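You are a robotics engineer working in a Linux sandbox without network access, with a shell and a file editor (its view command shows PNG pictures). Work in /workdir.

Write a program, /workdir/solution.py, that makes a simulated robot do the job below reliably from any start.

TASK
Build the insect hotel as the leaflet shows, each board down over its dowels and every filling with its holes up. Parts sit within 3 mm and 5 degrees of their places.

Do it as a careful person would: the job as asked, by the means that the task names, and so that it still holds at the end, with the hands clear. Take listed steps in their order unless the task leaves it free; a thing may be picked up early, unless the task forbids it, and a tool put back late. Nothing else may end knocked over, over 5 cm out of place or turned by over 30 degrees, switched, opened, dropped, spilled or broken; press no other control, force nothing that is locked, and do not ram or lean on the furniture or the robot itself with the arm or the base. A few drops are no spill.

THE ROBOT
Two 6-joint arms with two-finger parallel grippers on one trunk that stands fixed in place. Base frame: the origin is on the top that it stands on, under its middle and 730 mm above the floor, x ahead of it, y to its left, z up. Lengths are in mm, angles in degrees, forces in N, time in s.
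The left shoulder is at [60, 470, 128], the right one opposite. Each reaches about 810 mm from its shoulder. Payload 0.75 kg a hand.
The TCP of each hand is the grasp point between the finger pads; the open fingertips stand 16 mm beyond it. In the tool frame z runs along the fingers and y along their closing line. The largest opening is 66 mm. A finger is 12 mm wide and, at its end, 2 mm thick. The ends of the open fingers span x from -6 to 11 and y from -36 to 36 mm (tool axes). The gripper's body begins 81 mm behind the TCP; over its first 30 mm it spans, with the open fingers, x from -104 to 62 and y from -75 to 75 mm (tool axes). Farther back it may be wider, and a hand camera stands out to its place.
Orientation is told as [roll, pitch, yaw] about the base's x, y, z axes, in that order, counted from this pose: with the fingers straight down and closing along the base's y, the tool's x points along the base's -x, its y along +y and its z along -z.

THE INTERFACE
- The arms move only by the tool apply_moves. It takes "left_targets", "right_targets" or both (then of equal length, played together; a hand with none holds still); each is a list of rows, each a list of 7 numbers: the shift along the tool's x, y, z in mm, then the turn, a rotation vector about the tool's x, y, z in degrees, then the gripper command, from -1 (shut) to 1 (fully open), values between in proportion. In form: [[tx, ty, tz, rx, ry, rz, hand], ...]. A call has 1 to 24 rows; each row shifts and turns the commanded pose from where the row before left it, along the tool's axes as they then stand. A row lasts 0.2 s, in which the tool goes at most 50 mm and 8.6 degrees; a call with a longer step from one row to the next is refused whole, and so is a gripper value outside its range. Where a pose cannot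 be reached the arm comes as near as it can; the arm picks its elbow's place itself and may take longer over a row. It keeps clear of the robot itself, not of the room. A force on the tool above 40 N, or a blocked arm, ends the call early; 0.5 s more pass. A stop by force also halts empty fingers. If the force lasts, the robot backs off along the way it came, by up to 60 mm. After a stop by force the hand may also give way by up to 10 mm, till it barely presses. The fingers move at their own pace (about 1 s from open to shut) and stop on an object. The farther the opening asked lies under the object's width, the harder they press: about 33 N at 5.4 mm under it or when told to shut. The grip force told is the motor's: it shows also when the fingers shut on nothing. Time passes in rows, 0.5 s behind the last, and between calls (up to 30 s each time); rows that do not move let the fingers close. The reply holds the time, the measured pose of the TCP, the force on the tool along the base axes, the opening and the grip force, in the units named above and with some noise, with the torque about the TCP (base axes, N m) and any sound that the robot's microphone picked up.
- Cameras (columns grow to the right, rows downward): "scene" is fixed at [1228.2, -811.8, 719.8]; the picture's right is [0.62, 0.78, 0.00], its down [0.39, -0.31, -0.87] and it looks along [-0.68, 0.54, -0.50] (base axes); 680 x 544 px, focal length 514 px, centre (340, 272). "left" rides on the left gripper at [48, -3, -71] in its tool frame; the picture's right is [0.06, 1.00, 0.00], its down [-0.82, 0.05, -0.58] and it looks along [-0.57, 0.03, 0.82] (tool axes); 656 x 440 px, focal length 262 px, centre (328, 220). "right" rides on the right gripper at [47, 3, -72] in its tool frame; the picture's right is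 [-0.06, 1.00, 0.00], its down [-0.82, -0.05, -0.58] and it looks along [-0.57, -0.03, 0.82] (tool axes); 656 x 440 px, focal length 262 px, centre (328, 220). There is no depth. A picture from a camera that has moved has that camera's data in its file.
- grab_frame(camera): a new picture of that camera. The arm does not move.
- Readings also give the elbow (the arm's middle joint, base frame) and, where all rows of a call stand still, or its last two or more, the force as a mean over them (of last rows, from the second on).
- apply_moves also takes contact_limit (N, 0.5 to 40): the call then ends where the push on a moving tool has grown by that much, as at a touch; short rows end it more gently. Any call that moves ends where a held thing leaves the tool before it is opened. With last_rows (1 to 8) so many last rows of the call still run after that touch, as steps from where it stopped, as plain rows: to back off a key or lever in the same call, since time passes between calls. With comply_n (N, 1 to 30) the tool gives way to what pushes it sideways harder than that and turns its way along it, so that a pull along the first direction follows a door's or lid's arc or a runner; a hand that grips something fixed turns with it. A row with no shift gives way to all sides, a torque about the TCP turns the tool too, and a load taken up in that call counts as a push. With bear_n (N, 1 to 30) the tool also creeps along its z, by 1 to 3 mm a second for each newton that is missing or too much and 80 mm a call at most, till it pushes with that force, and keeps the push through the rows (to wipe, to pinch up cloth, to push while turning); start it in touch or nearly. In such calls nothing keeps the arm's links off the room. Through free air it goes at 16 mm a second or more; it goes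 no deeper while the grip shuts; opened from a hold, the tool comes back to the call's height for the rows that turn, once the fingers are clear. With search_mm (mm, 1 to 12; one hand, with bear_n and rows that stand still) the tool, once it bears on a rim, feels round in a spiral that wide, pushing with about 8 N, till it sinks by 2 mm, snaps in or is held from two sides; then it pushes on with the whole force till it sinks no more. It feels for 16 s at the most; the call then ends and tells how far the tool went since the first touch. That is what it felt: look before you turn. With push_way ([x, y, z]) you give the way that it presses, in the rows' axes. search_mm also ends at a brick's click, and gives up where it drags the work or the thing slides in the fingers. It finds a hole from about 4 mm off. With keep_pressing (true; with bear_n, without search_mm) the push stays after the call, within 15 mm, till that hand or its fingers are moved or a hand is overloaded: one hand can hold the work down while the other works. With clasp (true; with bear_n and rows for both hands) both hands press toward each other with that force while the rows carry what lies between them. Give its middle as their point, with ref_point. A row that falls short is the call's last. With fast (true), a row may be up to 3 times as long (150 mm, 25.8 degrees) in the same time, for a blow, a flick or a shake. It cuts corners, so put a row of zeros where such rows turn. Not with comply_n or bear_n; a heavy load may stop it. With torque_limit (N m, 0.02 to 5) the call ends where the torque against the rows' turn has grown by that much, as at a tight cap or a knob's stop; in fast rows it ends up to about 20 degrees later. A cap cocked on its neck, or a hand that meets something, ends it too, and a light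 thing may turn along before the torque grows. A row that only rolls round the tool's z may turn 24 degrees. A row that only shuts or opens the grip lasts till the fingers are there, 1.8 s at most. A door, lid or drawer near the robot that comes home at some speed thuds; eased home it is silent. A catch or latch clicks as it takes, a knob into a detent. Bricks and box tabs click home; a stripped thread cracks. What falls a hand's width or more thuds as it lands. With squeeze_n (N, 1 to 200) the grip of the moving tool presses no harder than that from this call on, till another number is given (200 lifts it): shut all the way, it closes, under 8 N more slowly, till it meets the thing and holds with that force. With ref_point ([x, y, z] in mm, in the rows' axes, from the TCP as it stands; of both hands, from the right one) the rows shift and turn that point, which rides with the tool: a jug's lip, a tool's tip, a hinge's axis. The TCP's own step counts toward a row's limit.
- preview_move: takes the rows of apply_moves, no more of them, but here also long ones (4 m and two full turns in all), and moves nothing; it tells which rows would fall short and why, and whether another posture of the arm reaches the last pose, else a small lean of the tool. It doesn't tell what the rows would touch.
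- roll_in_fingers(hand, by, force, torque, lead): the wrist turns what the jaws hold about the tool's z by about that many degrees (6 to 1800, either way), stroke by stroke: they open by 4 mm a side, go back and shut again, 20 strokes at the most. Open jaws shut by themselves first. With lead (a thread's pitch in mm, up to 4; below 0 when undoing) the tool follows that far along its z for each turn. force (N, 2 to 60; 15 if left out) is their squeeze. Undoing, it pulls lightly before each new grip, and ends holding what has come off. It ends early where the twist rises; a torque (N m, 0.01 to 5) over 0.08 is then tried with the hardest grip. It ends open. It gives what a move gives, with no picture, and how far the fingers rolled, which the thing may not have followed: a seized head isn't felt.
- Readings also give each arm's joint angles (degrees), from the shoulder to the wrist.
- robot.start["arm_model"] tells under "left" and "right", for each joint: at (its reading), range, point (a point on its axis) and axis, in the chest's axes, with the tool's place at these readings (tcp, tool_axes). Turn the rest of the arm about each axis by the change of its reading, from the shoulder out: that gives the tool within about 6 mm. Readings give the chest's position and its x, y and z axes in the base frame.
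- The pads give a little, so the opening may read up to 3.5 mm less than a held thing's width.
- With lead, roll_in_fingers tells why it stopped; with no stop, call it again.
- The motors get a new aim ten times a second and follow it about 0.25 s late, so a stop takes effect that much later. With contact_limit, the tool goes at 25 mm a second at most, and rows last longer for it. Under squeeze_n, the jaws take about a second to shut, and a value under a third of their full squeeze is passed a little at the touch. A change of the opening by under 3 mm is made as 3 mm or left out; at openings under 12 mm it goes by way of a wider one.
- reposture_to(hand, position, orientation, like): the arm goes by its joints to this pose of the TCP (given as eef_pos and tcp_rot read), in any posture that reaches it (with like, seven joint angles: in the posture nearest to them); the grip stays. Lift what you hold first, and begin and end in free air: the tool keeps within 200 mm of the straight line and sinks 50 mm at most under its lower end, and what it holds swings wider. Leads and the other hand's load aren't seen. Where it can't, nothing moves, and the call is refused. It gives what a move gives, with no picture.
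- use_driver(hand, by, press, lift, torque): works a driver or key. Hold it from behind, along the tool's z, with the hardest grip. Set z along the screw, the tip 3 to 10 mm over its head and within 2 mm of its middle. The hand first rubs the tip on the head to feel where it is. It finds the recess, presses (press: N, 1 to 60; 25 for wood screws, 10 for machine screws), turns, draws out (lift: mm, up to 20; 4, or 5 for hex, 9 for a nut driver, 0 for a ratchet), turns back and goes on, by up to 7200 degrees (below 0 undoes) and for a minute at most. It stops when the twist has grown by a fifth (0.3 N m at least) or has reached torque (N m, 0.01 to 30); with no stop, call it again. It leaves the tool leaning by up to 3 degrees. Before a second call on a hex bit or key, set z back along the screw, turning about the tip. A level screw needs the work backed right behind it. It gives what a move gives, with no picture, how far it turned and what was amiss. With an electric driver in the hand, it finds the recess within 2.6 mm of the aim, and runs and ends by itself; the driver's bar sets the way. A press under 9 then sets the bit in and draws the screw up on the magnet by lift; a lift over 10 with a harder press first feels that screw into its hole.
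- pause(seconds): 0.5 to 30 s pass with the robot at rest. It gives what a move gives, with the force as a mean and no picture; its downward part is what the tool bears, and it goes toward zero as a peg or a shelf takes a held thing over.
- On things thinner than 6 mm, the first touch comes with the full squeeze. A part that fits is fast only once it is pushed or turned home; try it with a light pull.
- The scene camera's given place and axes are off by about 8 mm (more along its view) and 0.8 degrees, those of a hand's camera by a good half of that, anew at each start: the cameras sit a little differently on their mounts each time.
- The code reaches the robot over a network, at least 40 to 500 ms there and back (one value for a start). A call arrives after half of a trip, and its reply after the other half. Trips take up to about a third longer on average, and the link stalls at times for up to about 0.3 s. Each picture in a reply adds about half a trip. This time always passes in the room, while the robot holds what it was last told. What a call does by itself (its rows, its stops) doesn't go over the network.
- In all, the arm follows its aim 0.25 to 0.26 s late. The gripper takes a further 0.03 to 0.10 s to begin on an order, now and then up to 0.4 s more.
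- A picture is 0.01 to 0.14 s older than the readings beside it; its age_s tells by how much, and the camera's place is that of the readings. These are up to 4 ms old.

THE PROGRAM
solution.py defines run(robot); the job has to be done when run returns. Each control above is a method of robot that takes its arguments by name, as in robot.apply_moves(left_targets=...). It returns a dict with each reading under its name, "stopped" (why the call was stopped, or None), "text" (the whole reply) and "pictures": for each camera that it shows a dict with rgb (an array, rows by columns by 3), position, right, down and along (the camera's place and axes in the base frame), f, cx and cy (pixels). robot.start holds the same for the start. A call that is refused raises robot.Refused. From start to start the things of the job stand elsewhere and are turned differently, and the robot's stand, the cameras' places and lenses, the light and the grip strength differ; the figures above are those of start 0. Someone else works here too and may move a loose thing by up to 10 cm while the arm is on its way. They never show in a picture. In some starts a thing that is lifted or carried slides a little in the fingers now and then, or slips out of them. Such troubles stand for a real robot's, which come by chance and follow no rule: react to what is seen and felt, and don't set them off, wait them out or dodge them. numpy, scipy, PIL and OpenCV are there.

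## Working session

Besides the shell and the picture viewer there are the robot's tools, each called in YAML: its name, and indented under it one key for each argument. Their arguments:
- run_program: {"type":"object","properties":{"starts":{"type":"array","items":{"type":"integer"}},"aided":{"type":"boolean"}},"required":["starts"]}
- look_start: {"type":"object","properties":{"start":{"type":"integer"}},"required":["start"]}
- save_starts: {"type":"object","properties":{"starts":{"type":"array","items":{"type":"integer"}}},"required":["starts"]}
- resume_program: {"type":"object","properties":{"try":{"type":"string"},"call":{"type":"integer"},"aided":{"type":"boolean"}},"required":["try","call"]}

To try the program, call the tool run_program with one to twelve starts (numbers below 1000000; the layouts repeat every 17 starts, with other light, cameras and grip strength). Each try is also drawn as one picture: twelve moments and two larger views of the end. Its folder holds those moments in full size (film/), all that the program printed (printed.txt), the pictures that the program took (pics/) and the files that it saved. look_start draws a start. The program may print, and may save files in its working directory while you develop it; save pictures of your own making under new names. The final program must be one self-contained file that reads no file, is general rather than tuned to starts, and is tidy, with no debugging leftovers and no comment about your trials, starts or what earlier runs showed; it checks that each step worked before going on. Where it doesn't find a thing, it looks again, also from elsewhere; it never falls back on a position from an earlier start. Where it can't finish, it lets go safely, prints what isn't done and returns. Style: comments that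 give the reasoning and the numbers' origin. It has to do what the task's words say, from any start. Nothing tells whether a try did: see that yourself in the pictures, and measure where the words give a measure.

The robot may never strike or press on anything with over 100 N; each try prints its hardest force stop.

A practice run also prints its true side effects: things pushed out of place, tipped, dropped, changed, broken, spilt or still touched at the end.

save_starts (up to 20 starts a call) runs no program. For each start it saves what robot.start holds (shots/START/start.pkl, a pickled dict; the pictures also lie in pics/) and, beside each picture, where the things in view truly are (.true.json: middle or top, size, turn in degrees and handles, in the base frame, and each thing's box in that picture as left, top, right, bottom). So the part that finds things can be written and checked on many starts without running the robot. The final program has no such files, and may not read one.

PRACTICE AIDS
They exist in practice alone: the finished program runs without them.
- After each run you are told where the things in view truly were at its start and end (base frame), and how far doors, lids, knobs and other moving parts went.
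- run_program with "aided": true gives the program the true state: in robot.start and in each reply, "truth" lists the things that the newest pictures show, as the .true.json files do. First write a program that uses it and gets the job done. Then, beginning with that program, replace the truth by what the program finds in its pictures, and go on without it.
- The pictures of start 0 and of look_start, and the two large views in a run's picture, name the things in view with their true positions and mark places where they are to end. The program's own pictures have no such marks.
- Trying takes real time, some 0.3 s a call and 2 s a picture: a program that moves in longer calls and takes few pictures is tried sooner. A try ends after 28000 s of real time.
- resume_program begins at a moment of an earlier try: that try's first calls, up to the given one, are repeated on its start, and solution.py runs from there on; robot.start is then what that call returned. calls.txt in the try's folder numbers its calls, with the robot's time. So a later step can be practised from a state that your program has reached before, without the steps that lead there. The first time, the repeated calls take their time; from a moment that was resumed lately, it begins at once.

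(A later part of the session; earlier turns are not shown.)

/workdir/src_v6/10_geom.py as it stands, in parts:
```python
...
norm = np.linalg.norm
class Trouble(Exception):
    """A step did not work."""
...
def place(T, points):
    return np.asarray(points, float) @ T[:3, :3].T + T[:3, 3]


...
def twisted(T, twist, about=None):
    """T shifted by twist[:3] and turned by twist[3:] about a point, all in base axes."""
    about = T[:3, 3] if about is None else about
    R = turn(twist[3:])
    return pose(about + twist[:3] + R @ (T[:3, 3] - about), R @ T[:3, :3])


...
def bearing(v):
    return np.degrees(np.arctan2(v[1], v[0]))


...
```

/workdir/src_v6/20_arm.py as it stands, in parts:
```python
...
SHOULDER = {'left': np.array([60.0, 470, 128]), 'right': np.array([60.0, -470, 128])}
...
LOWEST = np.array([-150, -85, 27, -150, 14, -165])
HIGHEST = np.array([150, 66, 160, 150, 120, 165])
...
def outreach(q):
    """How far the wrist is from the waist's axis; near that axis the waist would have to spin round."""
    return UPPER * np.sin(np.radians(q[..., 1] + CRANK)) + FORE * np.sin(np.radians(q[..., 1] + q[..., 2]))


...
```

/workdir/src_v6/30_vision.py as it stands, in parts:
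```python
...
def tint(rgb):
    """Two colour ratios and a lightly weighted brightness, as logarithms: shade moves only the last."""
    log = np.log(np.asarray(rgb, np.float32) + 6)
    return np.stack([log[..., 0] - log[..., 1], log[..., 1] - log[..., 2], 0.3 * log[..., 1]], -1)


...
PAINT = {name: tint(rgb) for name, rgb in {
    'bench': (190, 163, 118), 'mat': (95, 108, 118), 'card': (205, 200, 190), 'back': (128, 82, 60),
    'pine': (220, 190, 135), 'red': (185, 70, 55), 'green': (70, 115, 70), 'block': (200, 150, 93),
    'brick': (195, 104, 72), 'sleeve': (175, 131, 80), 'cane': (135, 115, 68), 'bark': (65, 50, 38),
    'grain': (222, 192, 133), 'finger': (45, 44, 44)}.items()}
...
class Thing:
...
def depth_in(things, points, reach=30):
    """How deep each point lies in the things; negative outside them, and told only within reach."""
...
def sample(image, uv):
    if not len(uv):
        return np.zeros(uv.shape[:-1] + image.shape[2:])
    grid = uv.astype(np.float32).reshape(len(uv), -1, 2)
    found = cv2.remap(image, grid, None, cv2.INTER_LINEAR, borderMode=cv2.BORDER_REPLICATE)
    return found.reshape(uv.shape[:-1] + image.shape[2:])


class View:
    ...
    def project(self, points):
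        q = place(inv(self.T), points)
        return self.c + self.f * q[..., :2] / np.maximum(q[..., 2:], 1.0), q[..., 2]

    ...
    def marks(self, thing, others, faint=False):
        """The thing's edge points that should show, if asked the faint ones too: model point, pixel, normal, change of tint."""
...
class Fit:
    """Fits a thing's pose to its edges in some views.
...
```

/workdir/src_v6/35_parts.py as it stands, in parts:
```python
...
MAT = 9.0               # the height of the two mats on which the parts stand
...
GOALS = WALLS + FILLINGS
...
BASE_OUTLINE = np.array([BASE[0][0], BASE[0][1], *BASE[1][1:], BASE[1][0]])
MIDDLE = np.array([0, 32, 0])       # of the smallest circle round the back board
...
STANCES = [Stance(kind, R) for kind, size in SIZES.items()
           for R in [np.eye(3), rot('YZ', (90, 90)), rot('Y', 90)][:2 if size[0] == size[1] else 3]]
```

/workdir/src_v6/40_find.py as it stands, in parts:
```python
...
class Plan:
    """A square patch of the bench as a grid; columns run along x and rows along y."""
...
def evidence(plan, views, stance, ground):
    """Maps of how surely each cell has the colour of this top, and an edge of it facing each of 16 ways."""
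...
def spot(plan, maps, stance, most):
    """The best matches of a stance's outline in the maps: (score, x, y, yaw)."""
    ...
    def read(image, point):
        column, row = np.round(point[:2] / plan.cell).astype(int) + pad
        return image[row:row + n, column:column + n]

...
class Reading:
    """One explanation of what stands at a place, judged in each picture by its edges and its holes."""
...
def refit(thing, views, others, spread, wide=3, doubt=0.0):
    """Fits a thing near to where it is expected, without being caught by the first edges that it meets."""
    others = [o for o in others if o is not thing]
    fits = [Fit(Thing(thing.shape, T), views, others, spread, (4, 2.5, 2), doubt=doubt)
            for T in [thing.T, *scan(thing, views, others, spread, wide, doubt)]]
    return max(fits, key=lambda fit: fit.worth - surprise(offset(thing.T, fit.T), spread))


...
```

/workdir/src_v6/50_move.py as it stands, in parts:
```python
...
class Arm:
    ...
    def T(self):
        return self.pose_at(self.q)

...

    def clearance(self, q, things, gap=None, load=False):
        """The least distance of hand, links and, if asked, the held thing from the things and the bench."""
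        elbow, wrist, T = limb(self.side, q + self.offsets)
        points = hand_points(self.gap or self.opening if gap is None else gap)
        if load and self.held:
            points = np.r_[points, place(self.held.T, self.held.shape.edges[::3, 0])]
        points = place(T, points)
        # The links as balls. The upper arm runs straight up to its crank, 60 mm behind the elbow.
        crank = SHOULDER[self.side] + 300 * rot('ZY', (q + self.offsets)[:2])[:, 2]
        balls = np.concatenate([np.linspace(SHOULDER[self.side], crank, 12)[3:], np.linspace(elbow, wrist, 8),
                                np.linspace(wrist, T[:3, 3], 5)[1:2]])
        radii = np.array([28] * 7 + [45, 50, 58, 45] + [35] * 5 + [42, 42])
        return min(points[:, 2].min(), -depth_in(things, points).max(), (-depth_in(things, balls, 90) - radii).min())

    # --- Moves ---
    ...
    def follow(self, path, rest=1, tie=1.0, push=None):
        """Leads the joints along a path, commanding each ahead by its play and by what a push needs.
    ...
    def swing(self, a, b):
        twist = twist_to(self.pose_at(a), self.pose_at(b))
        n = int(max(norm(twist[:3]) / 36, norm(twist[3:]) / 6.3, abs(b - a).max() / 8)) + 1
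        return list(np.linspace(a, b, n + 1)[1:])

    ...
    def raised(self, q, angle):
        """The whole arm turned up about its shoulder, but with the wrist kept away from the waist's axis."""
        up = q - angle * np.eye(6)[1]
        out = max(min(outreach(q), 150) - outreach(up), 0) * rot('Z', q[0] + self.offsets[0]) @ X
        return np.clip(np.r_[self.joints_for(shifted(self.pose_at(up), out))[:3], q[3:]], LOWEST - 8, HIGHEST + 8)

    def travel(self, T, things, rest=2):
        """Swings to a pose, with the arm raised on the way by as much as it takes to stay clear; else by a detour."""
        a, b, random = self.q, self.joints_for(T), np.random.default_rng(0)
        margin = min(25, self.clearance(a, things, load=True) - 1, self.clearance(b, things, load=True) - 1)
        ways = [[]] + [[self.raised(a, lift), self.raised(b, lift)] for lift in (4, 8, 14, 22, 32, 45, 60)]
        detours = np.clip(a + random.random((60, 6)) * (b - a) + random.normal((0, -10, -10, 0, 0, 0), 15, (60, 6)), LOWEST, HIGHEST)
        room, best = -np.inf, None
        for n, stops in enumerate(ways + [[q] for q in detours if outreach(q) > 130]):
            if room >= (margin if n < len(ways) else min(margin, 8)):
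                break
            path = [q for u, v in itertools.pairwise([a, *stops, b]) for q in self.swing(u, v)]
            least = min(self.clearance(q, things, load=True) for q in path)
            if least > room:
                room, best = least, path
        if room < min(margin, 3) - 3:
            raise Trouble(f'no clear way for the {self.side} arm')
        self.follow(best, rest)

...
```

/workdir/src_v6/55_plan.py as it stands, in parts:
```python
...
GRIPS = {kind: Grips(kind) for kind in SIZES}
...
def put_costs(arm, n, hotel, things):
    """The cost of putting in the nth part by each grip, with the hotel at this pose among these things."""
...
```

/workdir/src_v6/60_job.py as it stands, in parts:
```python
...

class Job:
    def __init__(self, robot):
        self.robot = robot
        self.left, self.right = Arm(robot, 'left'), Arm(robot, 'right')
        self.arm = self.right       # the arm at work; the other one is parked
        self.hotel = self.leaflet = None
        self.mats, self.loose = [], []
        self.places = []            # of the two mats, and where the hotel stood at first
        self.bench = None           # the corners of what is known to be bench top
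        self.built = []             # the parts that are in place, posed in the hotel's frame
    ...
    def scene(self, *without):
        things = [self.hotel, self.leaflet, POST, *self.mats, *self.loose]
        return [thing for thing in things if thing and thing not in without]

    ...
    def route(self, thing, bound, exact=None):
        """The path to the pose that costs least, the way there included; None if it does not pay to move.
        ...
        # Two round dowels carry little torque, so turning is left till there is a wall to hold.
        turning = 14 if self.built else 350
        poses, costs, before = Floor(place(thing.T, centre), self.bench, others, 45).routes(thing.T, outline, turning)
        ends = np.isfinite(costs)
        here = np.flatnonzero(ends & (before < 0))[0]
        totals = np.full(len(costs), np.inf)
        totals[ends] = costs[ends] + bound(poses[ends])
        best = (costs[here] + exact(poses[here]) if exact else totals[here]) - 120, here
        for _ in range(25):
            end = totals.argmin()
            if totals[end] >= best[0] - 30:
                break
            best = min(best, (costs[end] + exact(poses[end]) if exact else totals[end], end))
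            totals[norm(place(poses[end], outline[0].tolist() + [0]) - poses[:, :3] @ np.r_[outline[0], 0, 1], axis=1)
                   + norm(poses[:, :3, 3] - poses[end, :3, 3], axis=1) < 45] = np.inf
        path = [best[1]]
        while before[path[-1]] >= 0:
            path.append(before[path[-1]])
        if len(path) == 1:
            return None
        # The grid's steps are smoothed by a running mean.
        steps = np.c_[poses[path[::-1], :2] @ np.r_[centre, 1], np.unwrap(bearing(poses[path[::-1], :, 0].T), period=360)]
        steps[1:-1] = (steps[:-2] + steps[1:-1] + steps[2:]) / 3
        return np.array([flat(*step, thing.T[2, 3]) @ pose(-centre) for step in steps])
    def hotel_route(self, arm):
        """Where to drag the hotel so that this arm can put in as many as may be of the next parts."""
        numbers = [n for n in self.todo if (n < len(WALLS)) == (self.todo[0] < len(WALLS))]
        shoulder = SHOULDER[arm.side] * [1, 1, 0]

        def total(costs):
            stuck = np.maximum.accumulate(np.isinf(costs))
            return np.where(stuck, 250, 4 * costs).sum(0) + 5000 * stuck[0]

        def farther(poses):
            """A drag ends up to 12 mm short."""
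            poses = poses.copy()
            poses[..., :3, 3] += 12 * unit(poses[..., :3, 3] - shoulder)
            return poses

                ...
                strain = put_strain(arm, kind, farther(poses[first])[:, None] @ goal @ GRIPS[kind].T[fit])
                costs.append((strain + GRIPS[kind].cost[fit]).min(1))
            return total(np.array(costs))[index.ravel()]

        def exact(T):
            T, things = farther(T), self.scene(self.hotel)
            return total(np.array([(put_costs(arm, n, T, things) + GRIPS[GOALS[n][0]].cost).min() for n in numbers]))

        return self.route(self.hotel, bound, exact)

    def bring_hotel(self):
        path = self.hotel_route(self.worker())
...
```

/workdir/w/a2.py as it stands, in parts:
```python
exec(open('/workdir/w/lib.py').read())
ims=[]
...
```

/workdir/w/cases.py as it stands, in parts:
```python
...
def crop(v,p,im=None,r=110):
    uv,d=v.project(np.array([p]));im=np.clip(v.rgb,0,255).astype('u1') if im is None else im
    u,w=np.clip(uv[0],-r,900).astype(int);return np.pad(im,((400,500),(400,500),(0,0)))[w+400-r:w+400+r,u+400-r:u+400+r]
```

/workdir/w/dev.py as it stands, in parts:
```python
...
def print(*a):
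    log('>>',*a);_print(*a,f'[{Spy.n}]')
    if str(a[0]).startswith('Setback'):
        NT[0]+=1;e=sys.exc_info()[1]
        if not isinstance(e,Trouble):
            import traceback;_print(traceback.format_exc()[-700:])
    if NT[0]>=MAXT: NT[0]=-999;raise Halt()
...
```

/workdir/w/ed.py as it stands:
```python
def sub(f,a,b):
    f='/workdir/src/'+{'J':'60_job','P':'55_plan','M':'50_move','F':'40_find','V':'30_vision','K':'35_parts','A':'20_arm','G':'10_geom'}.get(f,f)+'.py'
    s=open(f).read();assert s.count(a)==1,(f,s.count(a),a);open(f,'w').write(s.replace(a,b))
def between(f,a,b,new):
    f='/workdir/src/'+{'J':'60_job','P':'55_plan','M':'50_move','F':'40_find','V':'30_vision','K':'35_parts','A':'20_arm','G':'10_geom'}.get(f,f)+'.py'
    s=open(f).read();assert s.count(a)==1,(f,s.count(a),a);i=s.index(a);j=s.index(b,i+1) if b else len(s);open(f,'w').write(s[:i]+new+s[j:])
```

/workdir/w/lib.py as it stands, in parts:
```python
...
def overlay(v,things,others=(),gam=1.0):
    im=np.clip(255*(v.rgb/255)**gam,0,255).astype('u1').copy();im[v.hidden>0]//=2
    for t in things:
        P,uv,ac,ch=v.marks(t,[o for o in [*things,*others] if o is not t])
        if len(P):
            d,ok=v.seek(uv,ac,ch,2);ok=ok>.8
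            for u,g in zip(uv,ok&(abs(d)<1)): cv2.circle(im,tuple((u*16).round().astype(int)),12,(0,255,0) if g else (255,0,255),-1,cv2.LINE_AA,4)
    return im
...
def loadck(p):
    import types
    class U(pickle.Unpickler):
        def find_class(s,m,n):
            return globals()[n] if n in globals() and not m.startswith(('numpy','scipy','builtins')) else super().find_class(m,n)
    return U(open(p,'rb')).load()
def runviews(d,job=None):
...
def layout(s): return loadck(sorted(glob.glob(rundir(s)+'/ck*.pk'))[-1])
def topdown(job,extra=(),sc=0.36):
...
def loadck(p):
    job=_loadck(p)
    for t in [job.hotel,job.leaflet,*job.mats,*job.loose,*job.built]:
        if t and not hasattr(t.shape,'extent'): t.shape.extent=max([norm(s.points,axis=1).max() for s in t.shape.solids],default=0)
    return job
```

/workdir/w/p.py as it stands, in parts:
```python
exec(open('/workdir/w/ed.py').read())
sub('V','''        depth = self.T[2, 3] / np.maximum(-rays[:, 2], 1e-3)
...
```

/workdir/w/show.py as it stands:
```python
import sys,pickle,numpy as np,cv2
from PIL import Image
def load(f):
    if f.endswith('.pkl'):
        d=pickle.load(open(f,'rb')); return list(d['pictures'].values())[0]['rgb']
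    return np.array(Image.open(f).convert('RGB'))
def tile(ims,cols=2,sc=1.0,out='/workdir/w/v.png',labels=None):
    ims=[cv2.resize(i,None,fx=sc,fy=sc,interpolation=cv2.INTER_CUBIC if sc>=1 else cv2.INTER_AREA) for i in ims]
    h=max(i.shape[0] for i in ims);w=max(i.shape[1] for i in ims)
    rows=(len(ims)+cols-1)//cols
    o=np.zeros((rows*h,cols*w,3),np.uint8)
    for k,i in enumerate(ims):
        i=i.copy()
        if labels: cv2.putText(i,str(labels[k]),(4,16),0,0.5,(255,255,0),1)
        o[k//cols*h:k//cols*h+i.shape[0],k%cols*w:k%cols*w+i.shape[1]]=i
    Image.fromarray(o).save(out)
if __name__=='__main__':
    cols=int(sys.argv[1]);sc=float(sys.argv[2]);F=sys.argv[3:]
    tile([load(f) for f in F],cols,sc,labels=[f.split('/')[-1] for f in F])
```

View /workdir/w/v.png

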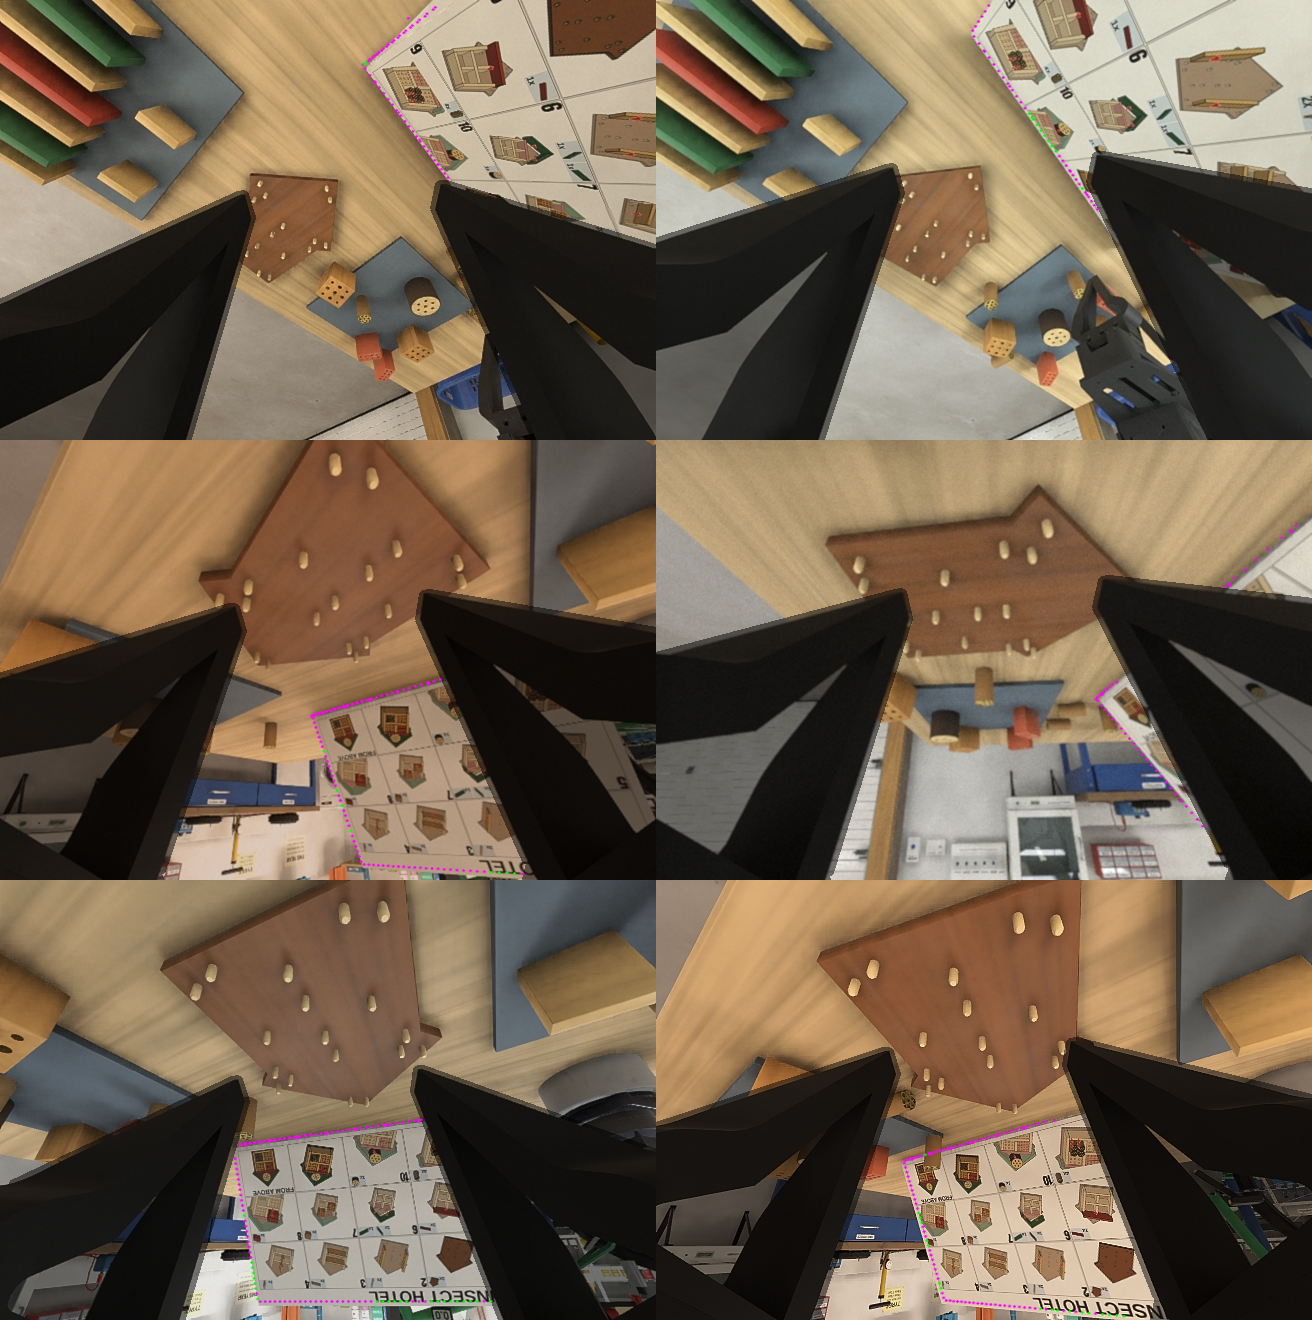

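```bash
cd /workdir; export OMP_NUM_THREADS=1 OPENBLAS_NUM_THREADS=1; cat > w/p1.py <<'E'
exec(open('/workdir/w/ed.py').read())
sub('M','''    def clearance(self, q, things, gap=None, load=False):
        """The least distance of hand, links and, if asked, the held thing from the things and the bench."""
''','''    def clearances(self, q, things, gap=None, load=False):
        """How far hand, links and, if asked, the held thing are from the bench and from each of the things."""
''')
sub('M','''        return min(points[:, 2].min(), -depth_in(things, points).max(), (-depth_in(things, balls, 90) - radii).min())
''','''        depths = [max(depth_in([thing], points).max(), (depth_in([thing], balls, 90) + radii).max()) for thing in things]
        return np.r_[points[:, 2].min(), np.negative(depths)]

    def clearance(self, q, things, gap=None, load=False):
        return self.clearances(q, things, gap, load).min()
''')
between('M','''        margin = min(25, self.clearance(a''','''        self.follow(best, rest)''','''        margins = np.minimum(*(self.clearances(q, things, load=True) for q in (a, b))) - 1
        ways = [[]] + [[self.raised(a, lift), self.raised(b, lift)] for lift in (4, 8, 14, 22, 32, 45, 60)]
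        detours = a + random.random((60, 6)) * (b - a) + random.normal((0, -10, -10, 0, 0, 0), 15, (60, 6))
        least, best = [np.inf] * 3, None
        for stops in ways + [[q] for q in np.clip(detours, LOWEST, HIGHEST) if outreach(q) > 130]:
            if least[1 if len(stops) == 1 else 2] == 0:
                break
            path = [q for u, v in itertools.pairwise([a, *stops, b]) for q in self.swing(u, v)]
            rooms = np.min([self.clearances(q, things, load=True) for q in path], 0)
            # What the path lacks of a bare, a fair and an ample berth; no thing needs more than it has at the ends.
            lacks = [max((np.minimum(margins, berth) - rooms).max(), 0) for berth in (3, 10, 25)]
            if lacks < least:
                least, best = lacks, path
        if least[0] > 3:
            raise Trouble(f'no clear way for the {self.side} arm')
''')
E
python3 w/p1.py; grep -n "STEP\|>>" runs/034_start44/log.txt | head -30;  cat > w/a1.py <<'E'
exec(open('/workdir/w/lib.py').read())
d='runs/034_start44';ims=[]
for f in sorted(glob.glob(d+'/ck*.pk'))[2:14]:
    job=loadck(f);print(f,len(job.built),job.hotel.T[:3,3],round(bearing(job.hotel.T[:,0])))
job=loadck(d+'/ck0501.pk');arm=job.right
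for n in (7,8): print(n,put_costs(arm,n,job.hotel.T,job.scene(job.hotel)).min(),put_costs(arm,n,job.hotel.T,[]).min(),put_costs(job.left,n,job.hotel.T,job.scene(job.hotel)).min())
p=job.hotel_route(arm);print(p if p is None else p[-1])
show.tile([topdown(job,[(job.bench,(255,0,0))],0.7)],1,1)
E
python3 w/a1.py
```

```text
1:[0 0s] STEP prepare 0
34:[34 67s] STEP explore 0
54:[51 103s] STEP bring_hotel 0
72:[69 137s] STEP advance 0
114:[101 195s] STEP bring_hotel 1
133:[121 228s] STEP advance 1
172:[150 274s] STEP advance 2
243:[205 362s] STEP advance 3
322:[267 462s] STEP advance 4
391:[314 539s] STEP advance 5
472:[381 642s] STEP advance 6
542:[443 735s] STEP advance 7
612:[501 822s] STEP advance 8
613:[501 822s] >> Setback with 8 parts built in: the place of the short roof is out of reach
617:[504 828s] >> Setback with 8 parts built in: the place of the short roof is out of reach
620:[506 832s] >> Setback with 8 parts built in: the place of the short roof is out of reach
624:[509 838s] >> Setback with 8 parts built in: the place of the short roof is out of reach
627:[511 843s] >> Setback with 8 parts built in: the place of the short roof is out of reach
631:[514 848s] >> Setback with 8 parts built in: the place of the short roof is out of reach
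634:[516 853s] >> Setback with 8 parts built in: the place of the short roof is out of reach
638:[519 860s] >> Setback with 8 parts built in: the place of the short roof is out of reach
641:[521 864s] >> Setback with 8 parts built in: the place of the short roof is out of reach
645:[524 871s] >> Setback with 8 parts built in: the place of the short roof is out of reach
648:[526 875s] >> Setback with 8 parts built in: the place of the short roof is out of reach
651:[528 880s] >> Setback with 8 parts built in: the place of the short roof is out of reach
654:[530 885s] >> Setback with 8 parts built in: the place of the short roof is out of reach
657:[532 889s] >> Setback with 8 parts built in: the place of the short roof is out of reach
661:[535 895s] >> Setback with 8 parts built in: the place of the short roof is out of reach
664:[537 900s] >> Setback with 8 parts built in: the place of the short roof is out of reach
668:[540 906s] >> Setback with 8 parts built in: the place of the short roof is out of reach
runs/034_start44/ck0051.pk 0 [623.53 -51.82   0.  ] 61
runs/034_start44/ck0069.pk 0 [543.77 -79.32   0.08] 60
runs/034_start44/ck0101.pk 1 [544.1  -81.31   0.58] 60
runs/034_start44/ck0121.pk 1 [515.07 -90.55  -0.27] 4
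runs/034_start44/ck0150.pk 2 [514.1  -91.15   0.03] 3
runs/034_start44/ck0205.pk 3 [509.56 -92.66  -0.39] 1
runs/034_start44/ck0228.pk 3 [509.56 -92.66  -0.39] 1
runs/034_start44/ck0267.pk 4 [507.02 -94.38  -0.63] 1
runs/034_start44/ck0314.pk 5 [ 505.16 -101.11   -0.77] 0
runs/034_start44/ck0381.pk 6 [ 503.54 -110.64   -0.85] 1
runs/034_start44/ck0443.pk 7 [574.11 -65.43  -0.28] 75
runs/034_start44/ck0501.pk 8 [574.33 -65.55  -0.19] 75
7 3.8186375589826294 3.8186375589826294 22.368903699087593
8 inf 1.5341449829443956 inf
None
```

View /workdir/w/v.png

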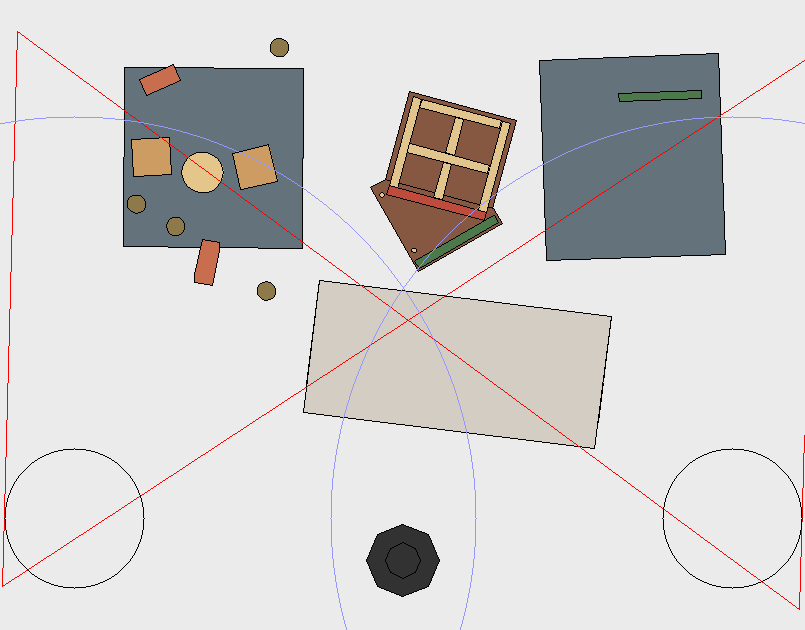

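```bash
cd /workdir; export OMP_NUM_THREADS=1 OPENBLAS_NUM_THREADS=1; cat > w/p1.py <<'E'
exec(open('/workdir/w/ed.py').read())
between('J','''        for _ in range(25):
            end = totals.argmin()''','''        path = [best[1]]''','''        marks = poses[:, :2] @ np.c_[outline[:2], (0, 0), (1, 1)].T
        for count in range(400):
            end = totals.argmin()
            # The search goes on for longer while no pose has served at all.
            if totals[end] >= best[0] - 30 or count > 60 and best[0] < STUCK:
                break
            best = min(best, (costs[end] + exact(poses[end]) if exact else totals[end], end))
            totals[norm(marks - marks[end], axis=1).sum(1) < 45] = np.inf
''')
sub('J','+ 5000 * stuck[0]','+ 2 * STUCK * stuck[0]')
sub('J','''class Job:
''','''STUCK = 4000        # a cost beyond that of any drag: half of what a place costs where the work can't go on


class Job:
''')
E
python3 w/p1.py;  cat > w/a1.py <<'E'
exec(open('/workdir/w/lib.py').read())
d='runs/034_start44';ims=[]
_pc=put_costs;C=[0]
def put_costs(*a): C[0]+=1;return _pc(*a)
for c in (101,381,501):
    job=loadck(d+f'/ck{c:04d}.pk');arm=job.right;t=time.time();C[0]=0
    p=job.hotel_route(arm);print(c,C[0],round(time.time()-t,1),p if p is None else (len(p),p[-1][:2,3],bearing(p[-1][:,0])))
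    T=job.hotel.T if p is None else p[-1]
    print([round(_pc(arm,n,T,job.scene(job.hotel)).min(),1) for n in job.todo if n<9])
    ims.append(topdown(job,[(place(T,np.c_[BASE_OUTLINE,[0]*7]),(255,0,0))]))
show.tile(ims,3,1)
E
python3 w/a1.py
```

```text
101 48 1.2 (11, array([506.49, -97.48]), np.float64(0.35936505322982204))
[np.float64(4.3), np.float64(1.6), np.float64(4.6), np.float64(2.2), np.float64(3.1), np.float64(inf), np.float64(inf), np.float64(inf)]
381 18 0.3 (13, array([574.83, -72.34]), np.float64(83.37982379961315))
[np.float64(2.3), np.float64(4.3), np.float64(8.1)]
501 1 0.1 None
[np.float64(inf)]
```

View /workdir/w/v.png

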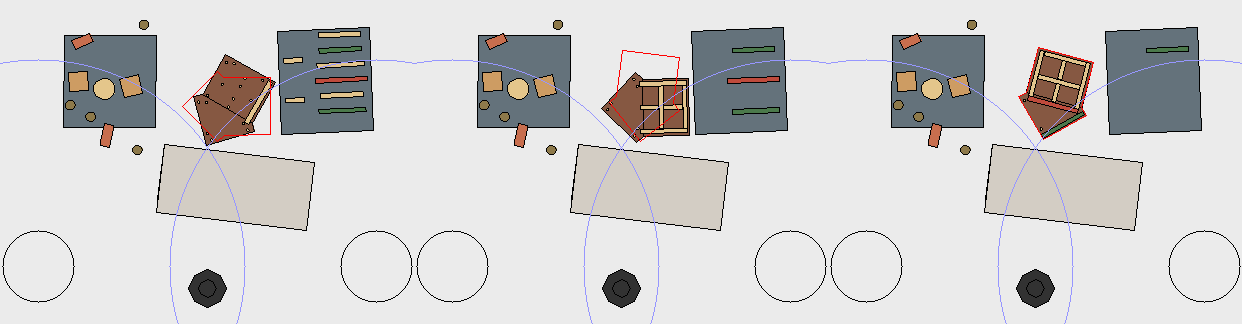

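```bash
cd /workdir; export OMP_NUM_THREADS=1 OPENBLAS_NUM_THREADS=1; cat > w/p1.py <<'E'
exec(open('/workdir/w/ed.py').read())
between('J','''        def exact(T):
            T, things = farther''','''        return self.route(self.hotel, bound, exact)''','''        def exact(T):
            # It also ends some degrees off, which the place has to allow for.
            ends = [farther(T), *(twisted(T, np.r_[0, 0, 0, 0, 0, yaw], place(T, MIDDLE)) for yaw in (-6, 6))]
            return np.mean([total(np.array([(put_costs(arm, n, end, things) + GRIPS[GOALS[n][0]].cost).min() for n in numbers]))
                            for end in ([T] if np.allclose(T, self.hotel.T) else ends)])

''')
sub('J','''        shoulder = SHOULDER[arm.side] * [1, 1, 0]

        def total''','''        shoulder, things = SHOULDER[arm.side] * [1, 1, 0], self.scene(self.hotel)

        def total''')
E
python3 w/p1.py; python3 w/a1.py; cat w/mall.sh; ls w/mock* w/m*.py
```

```text
101 104 1.5 (11, array([506.49, -97.48]), np.float64(0.35936505322982204))
[np.float64(4.3), np.float64(1.6), np.float64(4.6), np.float64(2.2), np.float64(3.1), np.float64(inf), np.float64(inf), np.float64(inf)]
381 48 0.4 (13, array([574.83, -72.34]), np.float64(83.37982379961315))
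[np.float64(2.3), np.float64(4.3), np.float64(8.1)]
501 11 0.2 (3, array([595.15, -81.45]), np.float64(82.40583213418302))
[np.float64(1.5)]
export OMP_NUM_THREADS=1 OPENBLAS_NUM_THREADS=1; cd /workdir; (python3 w/m1.py 0 1 2 3 4 6 7 8 > /tmp/a.txt 2>&1 & python3 w/m1.py 9 10 11 12 13 14 15 16 > /tmp/b.txt 2>&1; wait); cat /tmp/a.txt /tmp/b.txt
w/m1.py
w/mont.pyls: cannot access 'w/mock*': No such file or directory
```

```bash
cd /workdir; cat runs/034_start46/printed.txt | cut -c1-150 | head -60; grep -n "TAKE reeds\|SETDOWN\|SEARCHED\|BELIEF" runs/034_start46/log.txt | cut -c1-220 | head -50
```

```text
found 17 {'reeds': 1} 2
Setback with 15 parts built in: the reeds needs another grip [836]
Setback with 15 parts built in: the reeds has slid too far in the fingers [853]
STIR reeds [964]
Setback with 16 parts built in: the reeds does not show where it was [1059]
STIR reeds [1293]
STIR reeds [1526]
Setback with 16 parts built in: the reeds does not show where it was [1620]
Setback with 16 parts built in: the reeds does not show where it was [1656]
STIR reeds [1677]
STIR reeds [1713]
Setback with 16 parts built in: the reeds does not show where it was [1748]
Setback with 16 parts built in: the reeds does not show where it was [1844]
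Setback with 16 parts built in: the reeds does not show where it was [1939]
STIR reeds [2071]
STIR reeds [2204]
STIR reeds [2333]
Setback with 16 parts built in: the reeds does not show where it was [2483]
STIR reeds [2709]
Setback with 16 parts built in: the reeds does not show where it was [2851]
Setback with 16 parts built in: the reeds does not show where it was [3017]
Setback with 16 parts built in: the reeds does not show where it was [3154]
Setback with 16 parts built in: the reeds does not show where it was [3243]
Setback with 16 parts built in: the reeds does not show where it was [3276]
STIR reeds [3371]
Setback with 16 parts built in: the reeds does not show where it was [3408]
FAILED the reeds does not show where it was
Setback with 16 parts built in: the leaflet needs another grip [3411]
END 16 [] calls 3432 cpu 4505
38:[40 77s] SEARCHED 32 [ 552.4 -261.6    0. ] {'block': 2, 'brick': 2, 'reeds': 4, 'log': 1}
40:[40 77s] BELIEF []
60:[63 184s] SEARCHED 40 [572.4 263.4   0. ] {'reeds': 1}
62:[63 184s] BELIEF []
989:[774 1384s] TAKE reeds [608.5 398.9   6.1] [-0. -0.  1.] grip 1962 [ 1.3 -0.3 40. ] way [ 0.3 -0.  -0.9] skew 0 fam 4
1038:[806 1445s] TAKE reeds [437.6 102.2   0.5] [0. 0. 1.] grip 1716 [ 0.7 -1.2 40. ] way [ 0.2 -0.3 -0.9] skew 0 fam 4
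1090:[834 1495s] TAKE reeds [724.7 137.1  -0.2] [-0. -0.  1.] grip 1967 [ 2.9 -0.8 40. ] way [ 0.6 -0.3 -0.7] skew 0 fam 9
1097:[839 1507s] TAKE reeds [724.5 137.3  -1.1] [ 0. -0.  1.] grip 1803 [ 2.1 -2.1 40. ] way [ 0.4 -0.6 -0.7] skew -21 fam 9
1119:[854 1538s] SETDOWN [640. 370.   9.] [0. 0. 1.] way [ 0.  -0.7 -0.7]
1130:[868 1559s] TAKE reeds [640.  370.    8.5] [0. 0. 1.] grip 1962 [ 1.3 -0.3 40. ] way [ 0.2 -0.3 -0.9] skew 0 fam 4
1196:[921 1698s] SEARCHED 899 [572.4 263.4   0. ] {'reeds': 1}
1198:[921 1698s] BELIEF []
1218:[944 1788s] SEARCHED 921 [ 552.4 -261.6    0. ] {'reeds': 1}
1220:[944 1788s] BELIEF []
1239:[964 1866s] SEARCHED 944 [466.  -18.6  -0.3] {}
1241:[964 1866s] BELIEF [('reeds', [272.0, 219.0, 13.0], 88)]
1268:[995 1961s] SEARCHED 972 [289.4 201.1  11.9] {'reeds': 1}
1270:[995 1961s] BELIEF []
1289:[1017 2051s] SEARCHED 995 [572.4 263.4   0. ] {'reeds': 1}
1291:[1017 2051s] BELIEF []
1311:[1040 2146s] SEARCHED 1017 [ 552.4 -261.6    0. ] {'reeds': 1}
1313:[1040 2146s] BELIEF []
1324:[1052 2184s] SEARCHED 1040 [466.  -18.6  -0.3] {}
1326:[1052 2184s] BELIEF [('reeds', [585.0, 55.0, 14.0], 89)]
1327:[1052 2184s] TAKE reeds [569.7  75.   13.1] [ 0.6 -0.8  0. ] grip 554 [ 0.   2.3 25.7] way [ 0.4 -0.5 -0.7] skew 21 fam -1
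1368:[1090 2302s] SEARCHED 1070 [569.7  75.   13.1] {'reeds': 1}
1370:[1090 2302s] BELIEF []
1389:[1112 2395s] SEARCHED 1090 [572.4 263.4   0. ] {'reeds': 1}
1391:[1112 2395s] BELIEF []
1411:[1135 2485s] SEARCHED 1112 [ 552.4 -261.6    0. ] {'reeds': 1}
1413:[1135 2485s] BELIEF []
1432:[1155 2562s] SEARCHED 1135 [466.8 -18.5  -0.5] {'reeds': 1}
1434:[1155 2562s] BELIEF []
1453:[1175 2630s] SEARCHED 1155 [ 772.4 -261.6    0. ] {'reeds': 1}
1455:[1175 2630s] BELIEF []
1474:[1195 2700s] SEARCHED 1175 [552.4 -41.6   0. ] {'reeds': 1}
1476:[1195 2700s] BELIEF []
1495:[1218 2785s] SEARCHED 1195 [ 332.4 -261.6    0. ] {'reeds': 1}
1497:[1218 2785s] BELIEF []
1516:[1240 2861s] SEARCHED 1218 [ 552.4 -481.6    0. ] {'reeds': 1}
1518:[1240 2861s] BELIEF []
1538:[1263 2948s] SEARCHED 1240 [792.4 263.4   0. ] {'reeds': 1}
1540:[1263 2948s] BELIEF []
1559:[1285 3044s] SEARCHED 1263 [572.4 483.4   0. ] {'reeds': 1}
1561:[1285 3044s] BELIEF []
1568:[1293 3076s] SEARCHED 1285 [352.4 263.4   0. ] {}
1570:[1293 3076s] BELIEF [('reeds', [242.0, 189.0, 27.0], 23)]
1596:[1323 3165s] SEARCHED 1300 [246.  179.9   4. ] {'reeds': 1}
1598:[1323 3165s] BELIEF []
1617:[1345 3252s] SEARCHED 1323 [572.4 263.4   0. ] {'reeds': 1}
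```

```bash
cd /workdir; export OMP_NUM_THREADS=1 OPENBLAS_NUM_THREADS=1; cat > w/a1.py <<'E'
exec(open('/workdir/w/lib.py').read())
d='runs/034_start46';job=loadck(d+'/ck0063.pk');V=runviews(d,job)
print([(t.kind,t.T[:3,3].round()) for t in job.loose if t.kind=='reeds'],[(t.kind,t.T[:3,3].round()) for t in layout(12).loose if t.kind=='reeds'])
ns=[n for n in V if 40<n<=63];print(ns)
ims=[show.load(d+'/pics/000_scene.png')[60:500,:656]]+[overlay(V[n],job.loose,job.scene()) for n in (ns[0],ns[1],ns[4],ns[8],ns[9])]
show.tile(ims,2,1)
E
python3 w/a1.py
```

```text
[('reeds', array([725., 137.,  -0.])), ('reeds', array([438., 102.,   1.])), ('reeds', array([607., 400.,  10.]))] [('reeds', array([722., 137.,   2.])), ('reeds', array([425., 388.,  12.])), ('reeds', array([438., 102.,  -4.])), ('reeds', array([606., 400.,   9.]))]
[43, 45, 47, 49, 51, 53, 55, 57, 60, 63]
```

View /workdir/w/v.png

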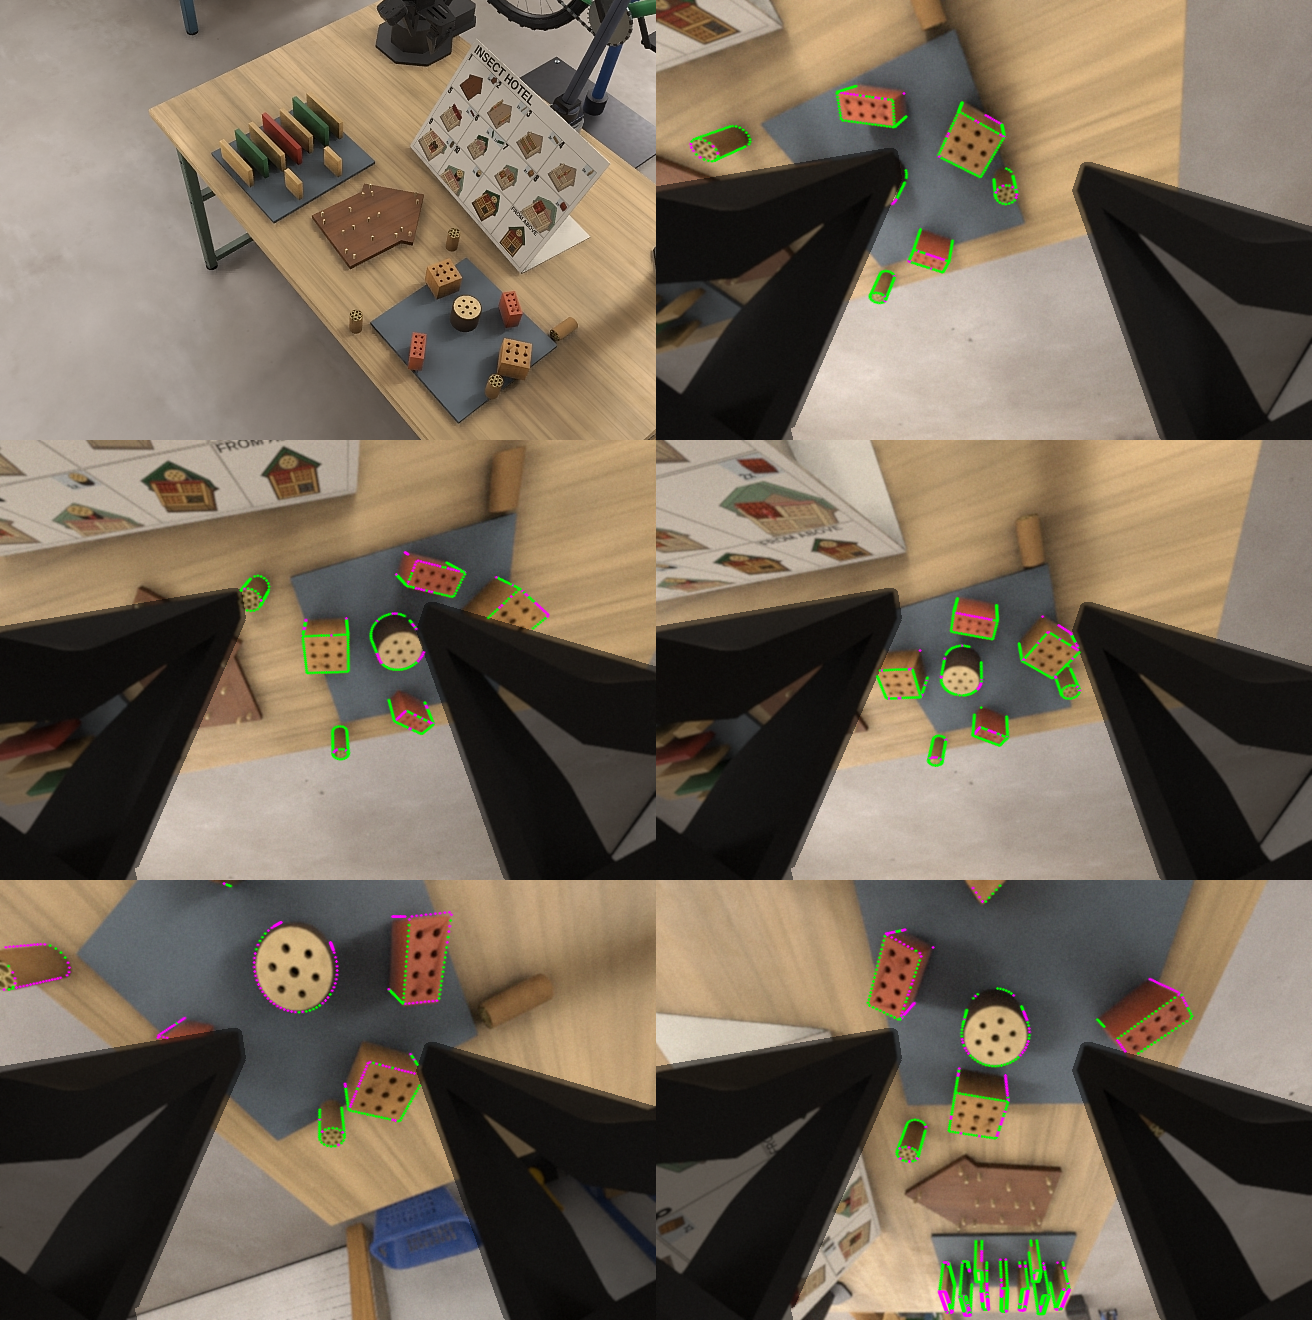

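```bash
cd /workdir; export OMP_NUM_THREADS=1 OPENBLAS_NUM_THREADS=1; cat > w/a1.py <<'E'
exec(open('/workdir/w/lib.py').read())
d='runs/034_start46';job=loadck(d+'/ck0063.pk');V=runviews(d,job)
R=[t for t in layout(12).loose if t.kind=='reeds'][1]
ns=[n for n in V if 40<n<=63];views=[V[n] for n in ns]
R.T=refit(R,views,job.scene(),(4,4,4,4,4,4),2,0.4).T
r=Reading('reeds',R.T,views,job.scene());print(r.share,r.count,r.good,r.thing.T)
for st in STANCES:
    if st.kind=='reeds' and not st.upright:
        plan=Plan(job.places[1],270,2)
        for g in (0,MAT):
            print(np.array(spot(plan,evidence(plan,views,st,g),st,24))[:8]*[100,1,1,1])
ims=[]
for v in views:
    f=Fit(r.thing,[v],job.scene(),(1,1,1,.3,.3,.3),(3,2));g=Fit(r.thing,[v],job.scene(),(1,1,1,.3,.3,.3),(3,2),doubt=.4);print(f.count,round(f.share,2),g.count,round(g.share,2))
    if f.count>10:
        c=v.project(place(r.thing.T,25*Z))[0];crop=lambda im:cv2.resize(cv2.getRectSubPix(im,(110,110),tuple(c)),None,fx=2.4,fy=2.4,interpolation=cv2.INTER_CUBIC)
        ims.append(np.vstack([crop(v.rgb.astype('u1')),crop(overlay(v,[Thing(R.shape,f.T)],job.scene()))]))
        P,uv,ac,ch=v.marks(r.thing,job.scene());print('  in',tint(sample(v.rgb,c[None]))-v.balance,'paint',PAINT['sleeve'],PAINT['bench'])
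show.tile(ims,5,1)
E
python3 w/a1.py
```

```text
0.55 200 False [[ -0.04   0.    -1.   426.37]
 [ -0.99   0.1    0.04 387.7 ]
 [  0.1    0.99  -0.    12.94]
 [  0.     0.     0.     1.  ]]
[[ 46.54 726.44 135.38 150.  ]
 [ 37.36 408.44 389.38 175.  ]
 [ 32.06 524.44 179.38 162.5 ]
 [ 31.1  526.44 371.38 131.25]
 [ 31.   512.44 173.38  81.25]
 [ 30.74 438.44 101.38  75.  ]
 [ 27.47 546.44 371.38  37.5 ]
 [ 26.47 420.44 379.38  93.75]]
[[ 46.31 718.44 141.38 143.75]
 [ 32.54 404.44 387.38 175.  ]
 [ 31.33 522.44 183.38 162.5 ]
 [ 30.82 330.44  75.38  75.  ]
 [ 29.92 440.44 107.38  75.  ]
 [ 29.24 508.44 173.38  75.  ]
 [ 26.88 524.44 371.38 131.25]
 [ 25.79 542.44 369.38  37.5 ]]
21 0.67 21 0.95
  in [[0.26 0.48 1.52]] paint [0.28 0.47 1.48] [0.15 0.31 1.54]
53 0.53 53 0.91
  in [[0.26 0.45 1.47]] paint [0.28 0.47 1.48] [0.15 0.31 1.54]
0 0.0 0 0.0
0 0.0 0 0.0
62 0.42 62 0.89
  in [[0.27 0.44 1.47]] paint [0.28 0.47 1.48] [0.15 0.31 1.54]
0 0.0 0 0.0
0 0.0 0 0.0
0 0.0 0 0.0
64 0.66 64 0.89
  in [[0.28 0.48 1.45]] paint [0.28 0.47 1.48] [0.15 0.31 1.54]
0 0.0 0 0.0
```

View /workdir/w/v.png

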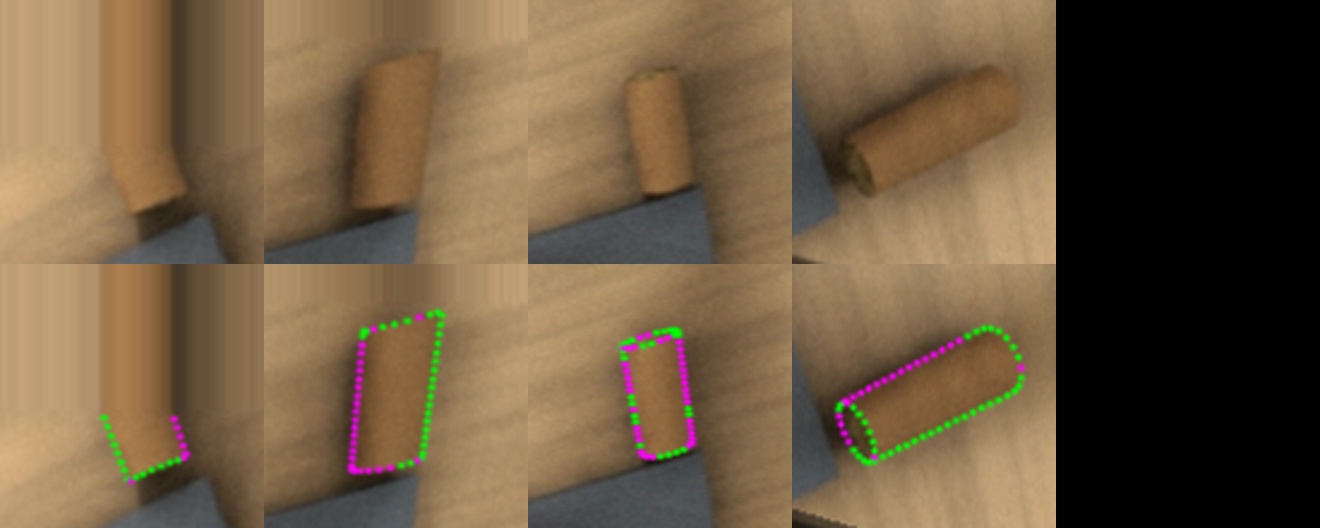

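save_starts:
  starts: [100,101,102,103,104,105,106,107,108,109,110,111,112,113,114,115,116,117,118,119]

```text
shots/100: start.pkl, pics/000_scene.true.json, pics/000_right.true.json, pics/000_left.true.json
shots/101: start.pkl, pics/000_scene.true.json, pics/000_right.true.json, pics/000_left.true.json
shots/102: start.pkl, pics/000_scene.true.json, pics/000_right.true.json, pics/000_left.true.json
shots/103: start.pkl, pics/000_scene.true.json, pics/000_right.true.json, pics/000_left.true.json
shots/104: start.pkl, pics/000_scene.true.json, pics/000_right.true.json, pics/000_left.true.json
shots/105: start.pkl, pics/000_scene.true.json, pics/000_right.true.json, pics/000_left.true.json
shots/106: start.pkl, pics/000_scene.true.json, pics/000_right.true.json, pics/000_left.true.json
shots/107: start.pkl, pics/000_scene.true.json, pics/000_right.true.json, pics/000_left.true.json
shots/108: start.pkl, pics/000_scene.true.json, pics/000_right.true.json, pics/000_left.true.json
shots/109: start.pkl, pics/000_scene.true.json, pics/000_right.true.json, pics/000_left.true.json
shots/110: start.pkl, pics/000_scene.true.json, pics/000_right.true.json, pics/000_left.true.json
shots/111: start.pkl, pics/000_scene.true.json, pics/000_right.true.json, pics/000_left.true.json
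shots/112: start.pkl, pics/000_scene.true.json, pics/000_right.true.json, pics/000_left.true.json
shots/113: start.pkl, pics/000_scene.true.json, pics/000_right.true.json, pics/000_left.true.json
shots/114: start.pkl, pics/000_scene.true.json, pics/000_right.true.json, pics/000_left.true.json
shots/115: start.pkl, pics/000_scene.true.json, pics/000_right.true.json, pics/000_left.true.json
shots/116: start.pkl, pics/000_scene.true.json, pics/000_right.true.json, pics/000_left.true.json
shots/117: start.pkl, pics/000_scene.true.json, pics/000_right.true.json, pics/000_left.true.json
shots/118: start.pkl, pics/000_scene.true.json, pics/000_right.true.json, pics/000_left.true.json
shots/119: start.pkl, pics/000_scene.true.json, pics/000_right.true.json, pics/000_left.true.json
```

save_starts:
  starts: [120,121,122,123,124,125,126,127,128,129,130,131,132,133,134,135,136,137,138,139]

```text
shots/120: start.pkl, pics/000_scene.true.json, pics/000_right.true.json, pics/000_left.true.json
start 121: the simulator could not run this start; take another
shots/122: start.pkl, pics/000_scene.true.json, pics/000_right.true.json, pics/000_left.true.json
shots/123: start.pkl, pics/000_scene.true.json, pics/000_right.true.json, pics/000_left.true.json
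shots/124: start.pkl, pics/000_scene.true.json, pics/000_right.true.json, pics/000_left.true.json
shots/125: start.pkl, pics/000_scene.true.json, pics/000_right.true.json, pics/000_left.true.json
shots/126: start.pkl, pics/000_scene.true.json, pics/000_right.true.json, pics/000_left.true.json
shots/127: start.pkl, pics/000_scene.true.json, pics/000_right.true.json, pics/000_left.true.json
shots/128: start.pkl, pics/000_scene.true.json, pics/000_right.true.json, pics/000_left.true.json
shots/129: start.pkl, pics/000_scene.true.json, pics/000_right.true.json, pics/000_left.true.json
shots/130: start.pkl, pics/000_scene.true.json, pics/000_right.true.json, pics/000_left.true.json
shots/131: start.pkl, pics/000_scene.true.json, pics/000_right.true.json, pics/000_left.true.json
shots/132: start.pkl, pics/000_scene.true.json, pics/000_right.true.json, pics/000_left.true.json
shots/133: start.pkl, pics/000_scene.true.json, pics/000_right.true.json, pics/000_left.true.json
shots/134: start.pkl, pics/000_scene.true.json, pics/000_right.true.json, pics/000_left.true.json
shots/135: start.pkl, pics/000_scene.true.json, pics/000_right.true.json, pics/000_left.true.json
shots/136: start.pkl, pics/000_scene.true.json, pics/000_right.true.json, pics/000_left.true.json
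shots/137: start.pkl, pics/000_scene.true.json, pics/000_right.true.json, pics/000_left.true.json
shots/138: start.pkl, pics/000_scene.true.json, pics/000_right.true.json, pics/000_left.true.json
shots/139: start.pkl, pics/000_scene.true.json, pics/000_right.true.json, pics/000_left.true.json
```

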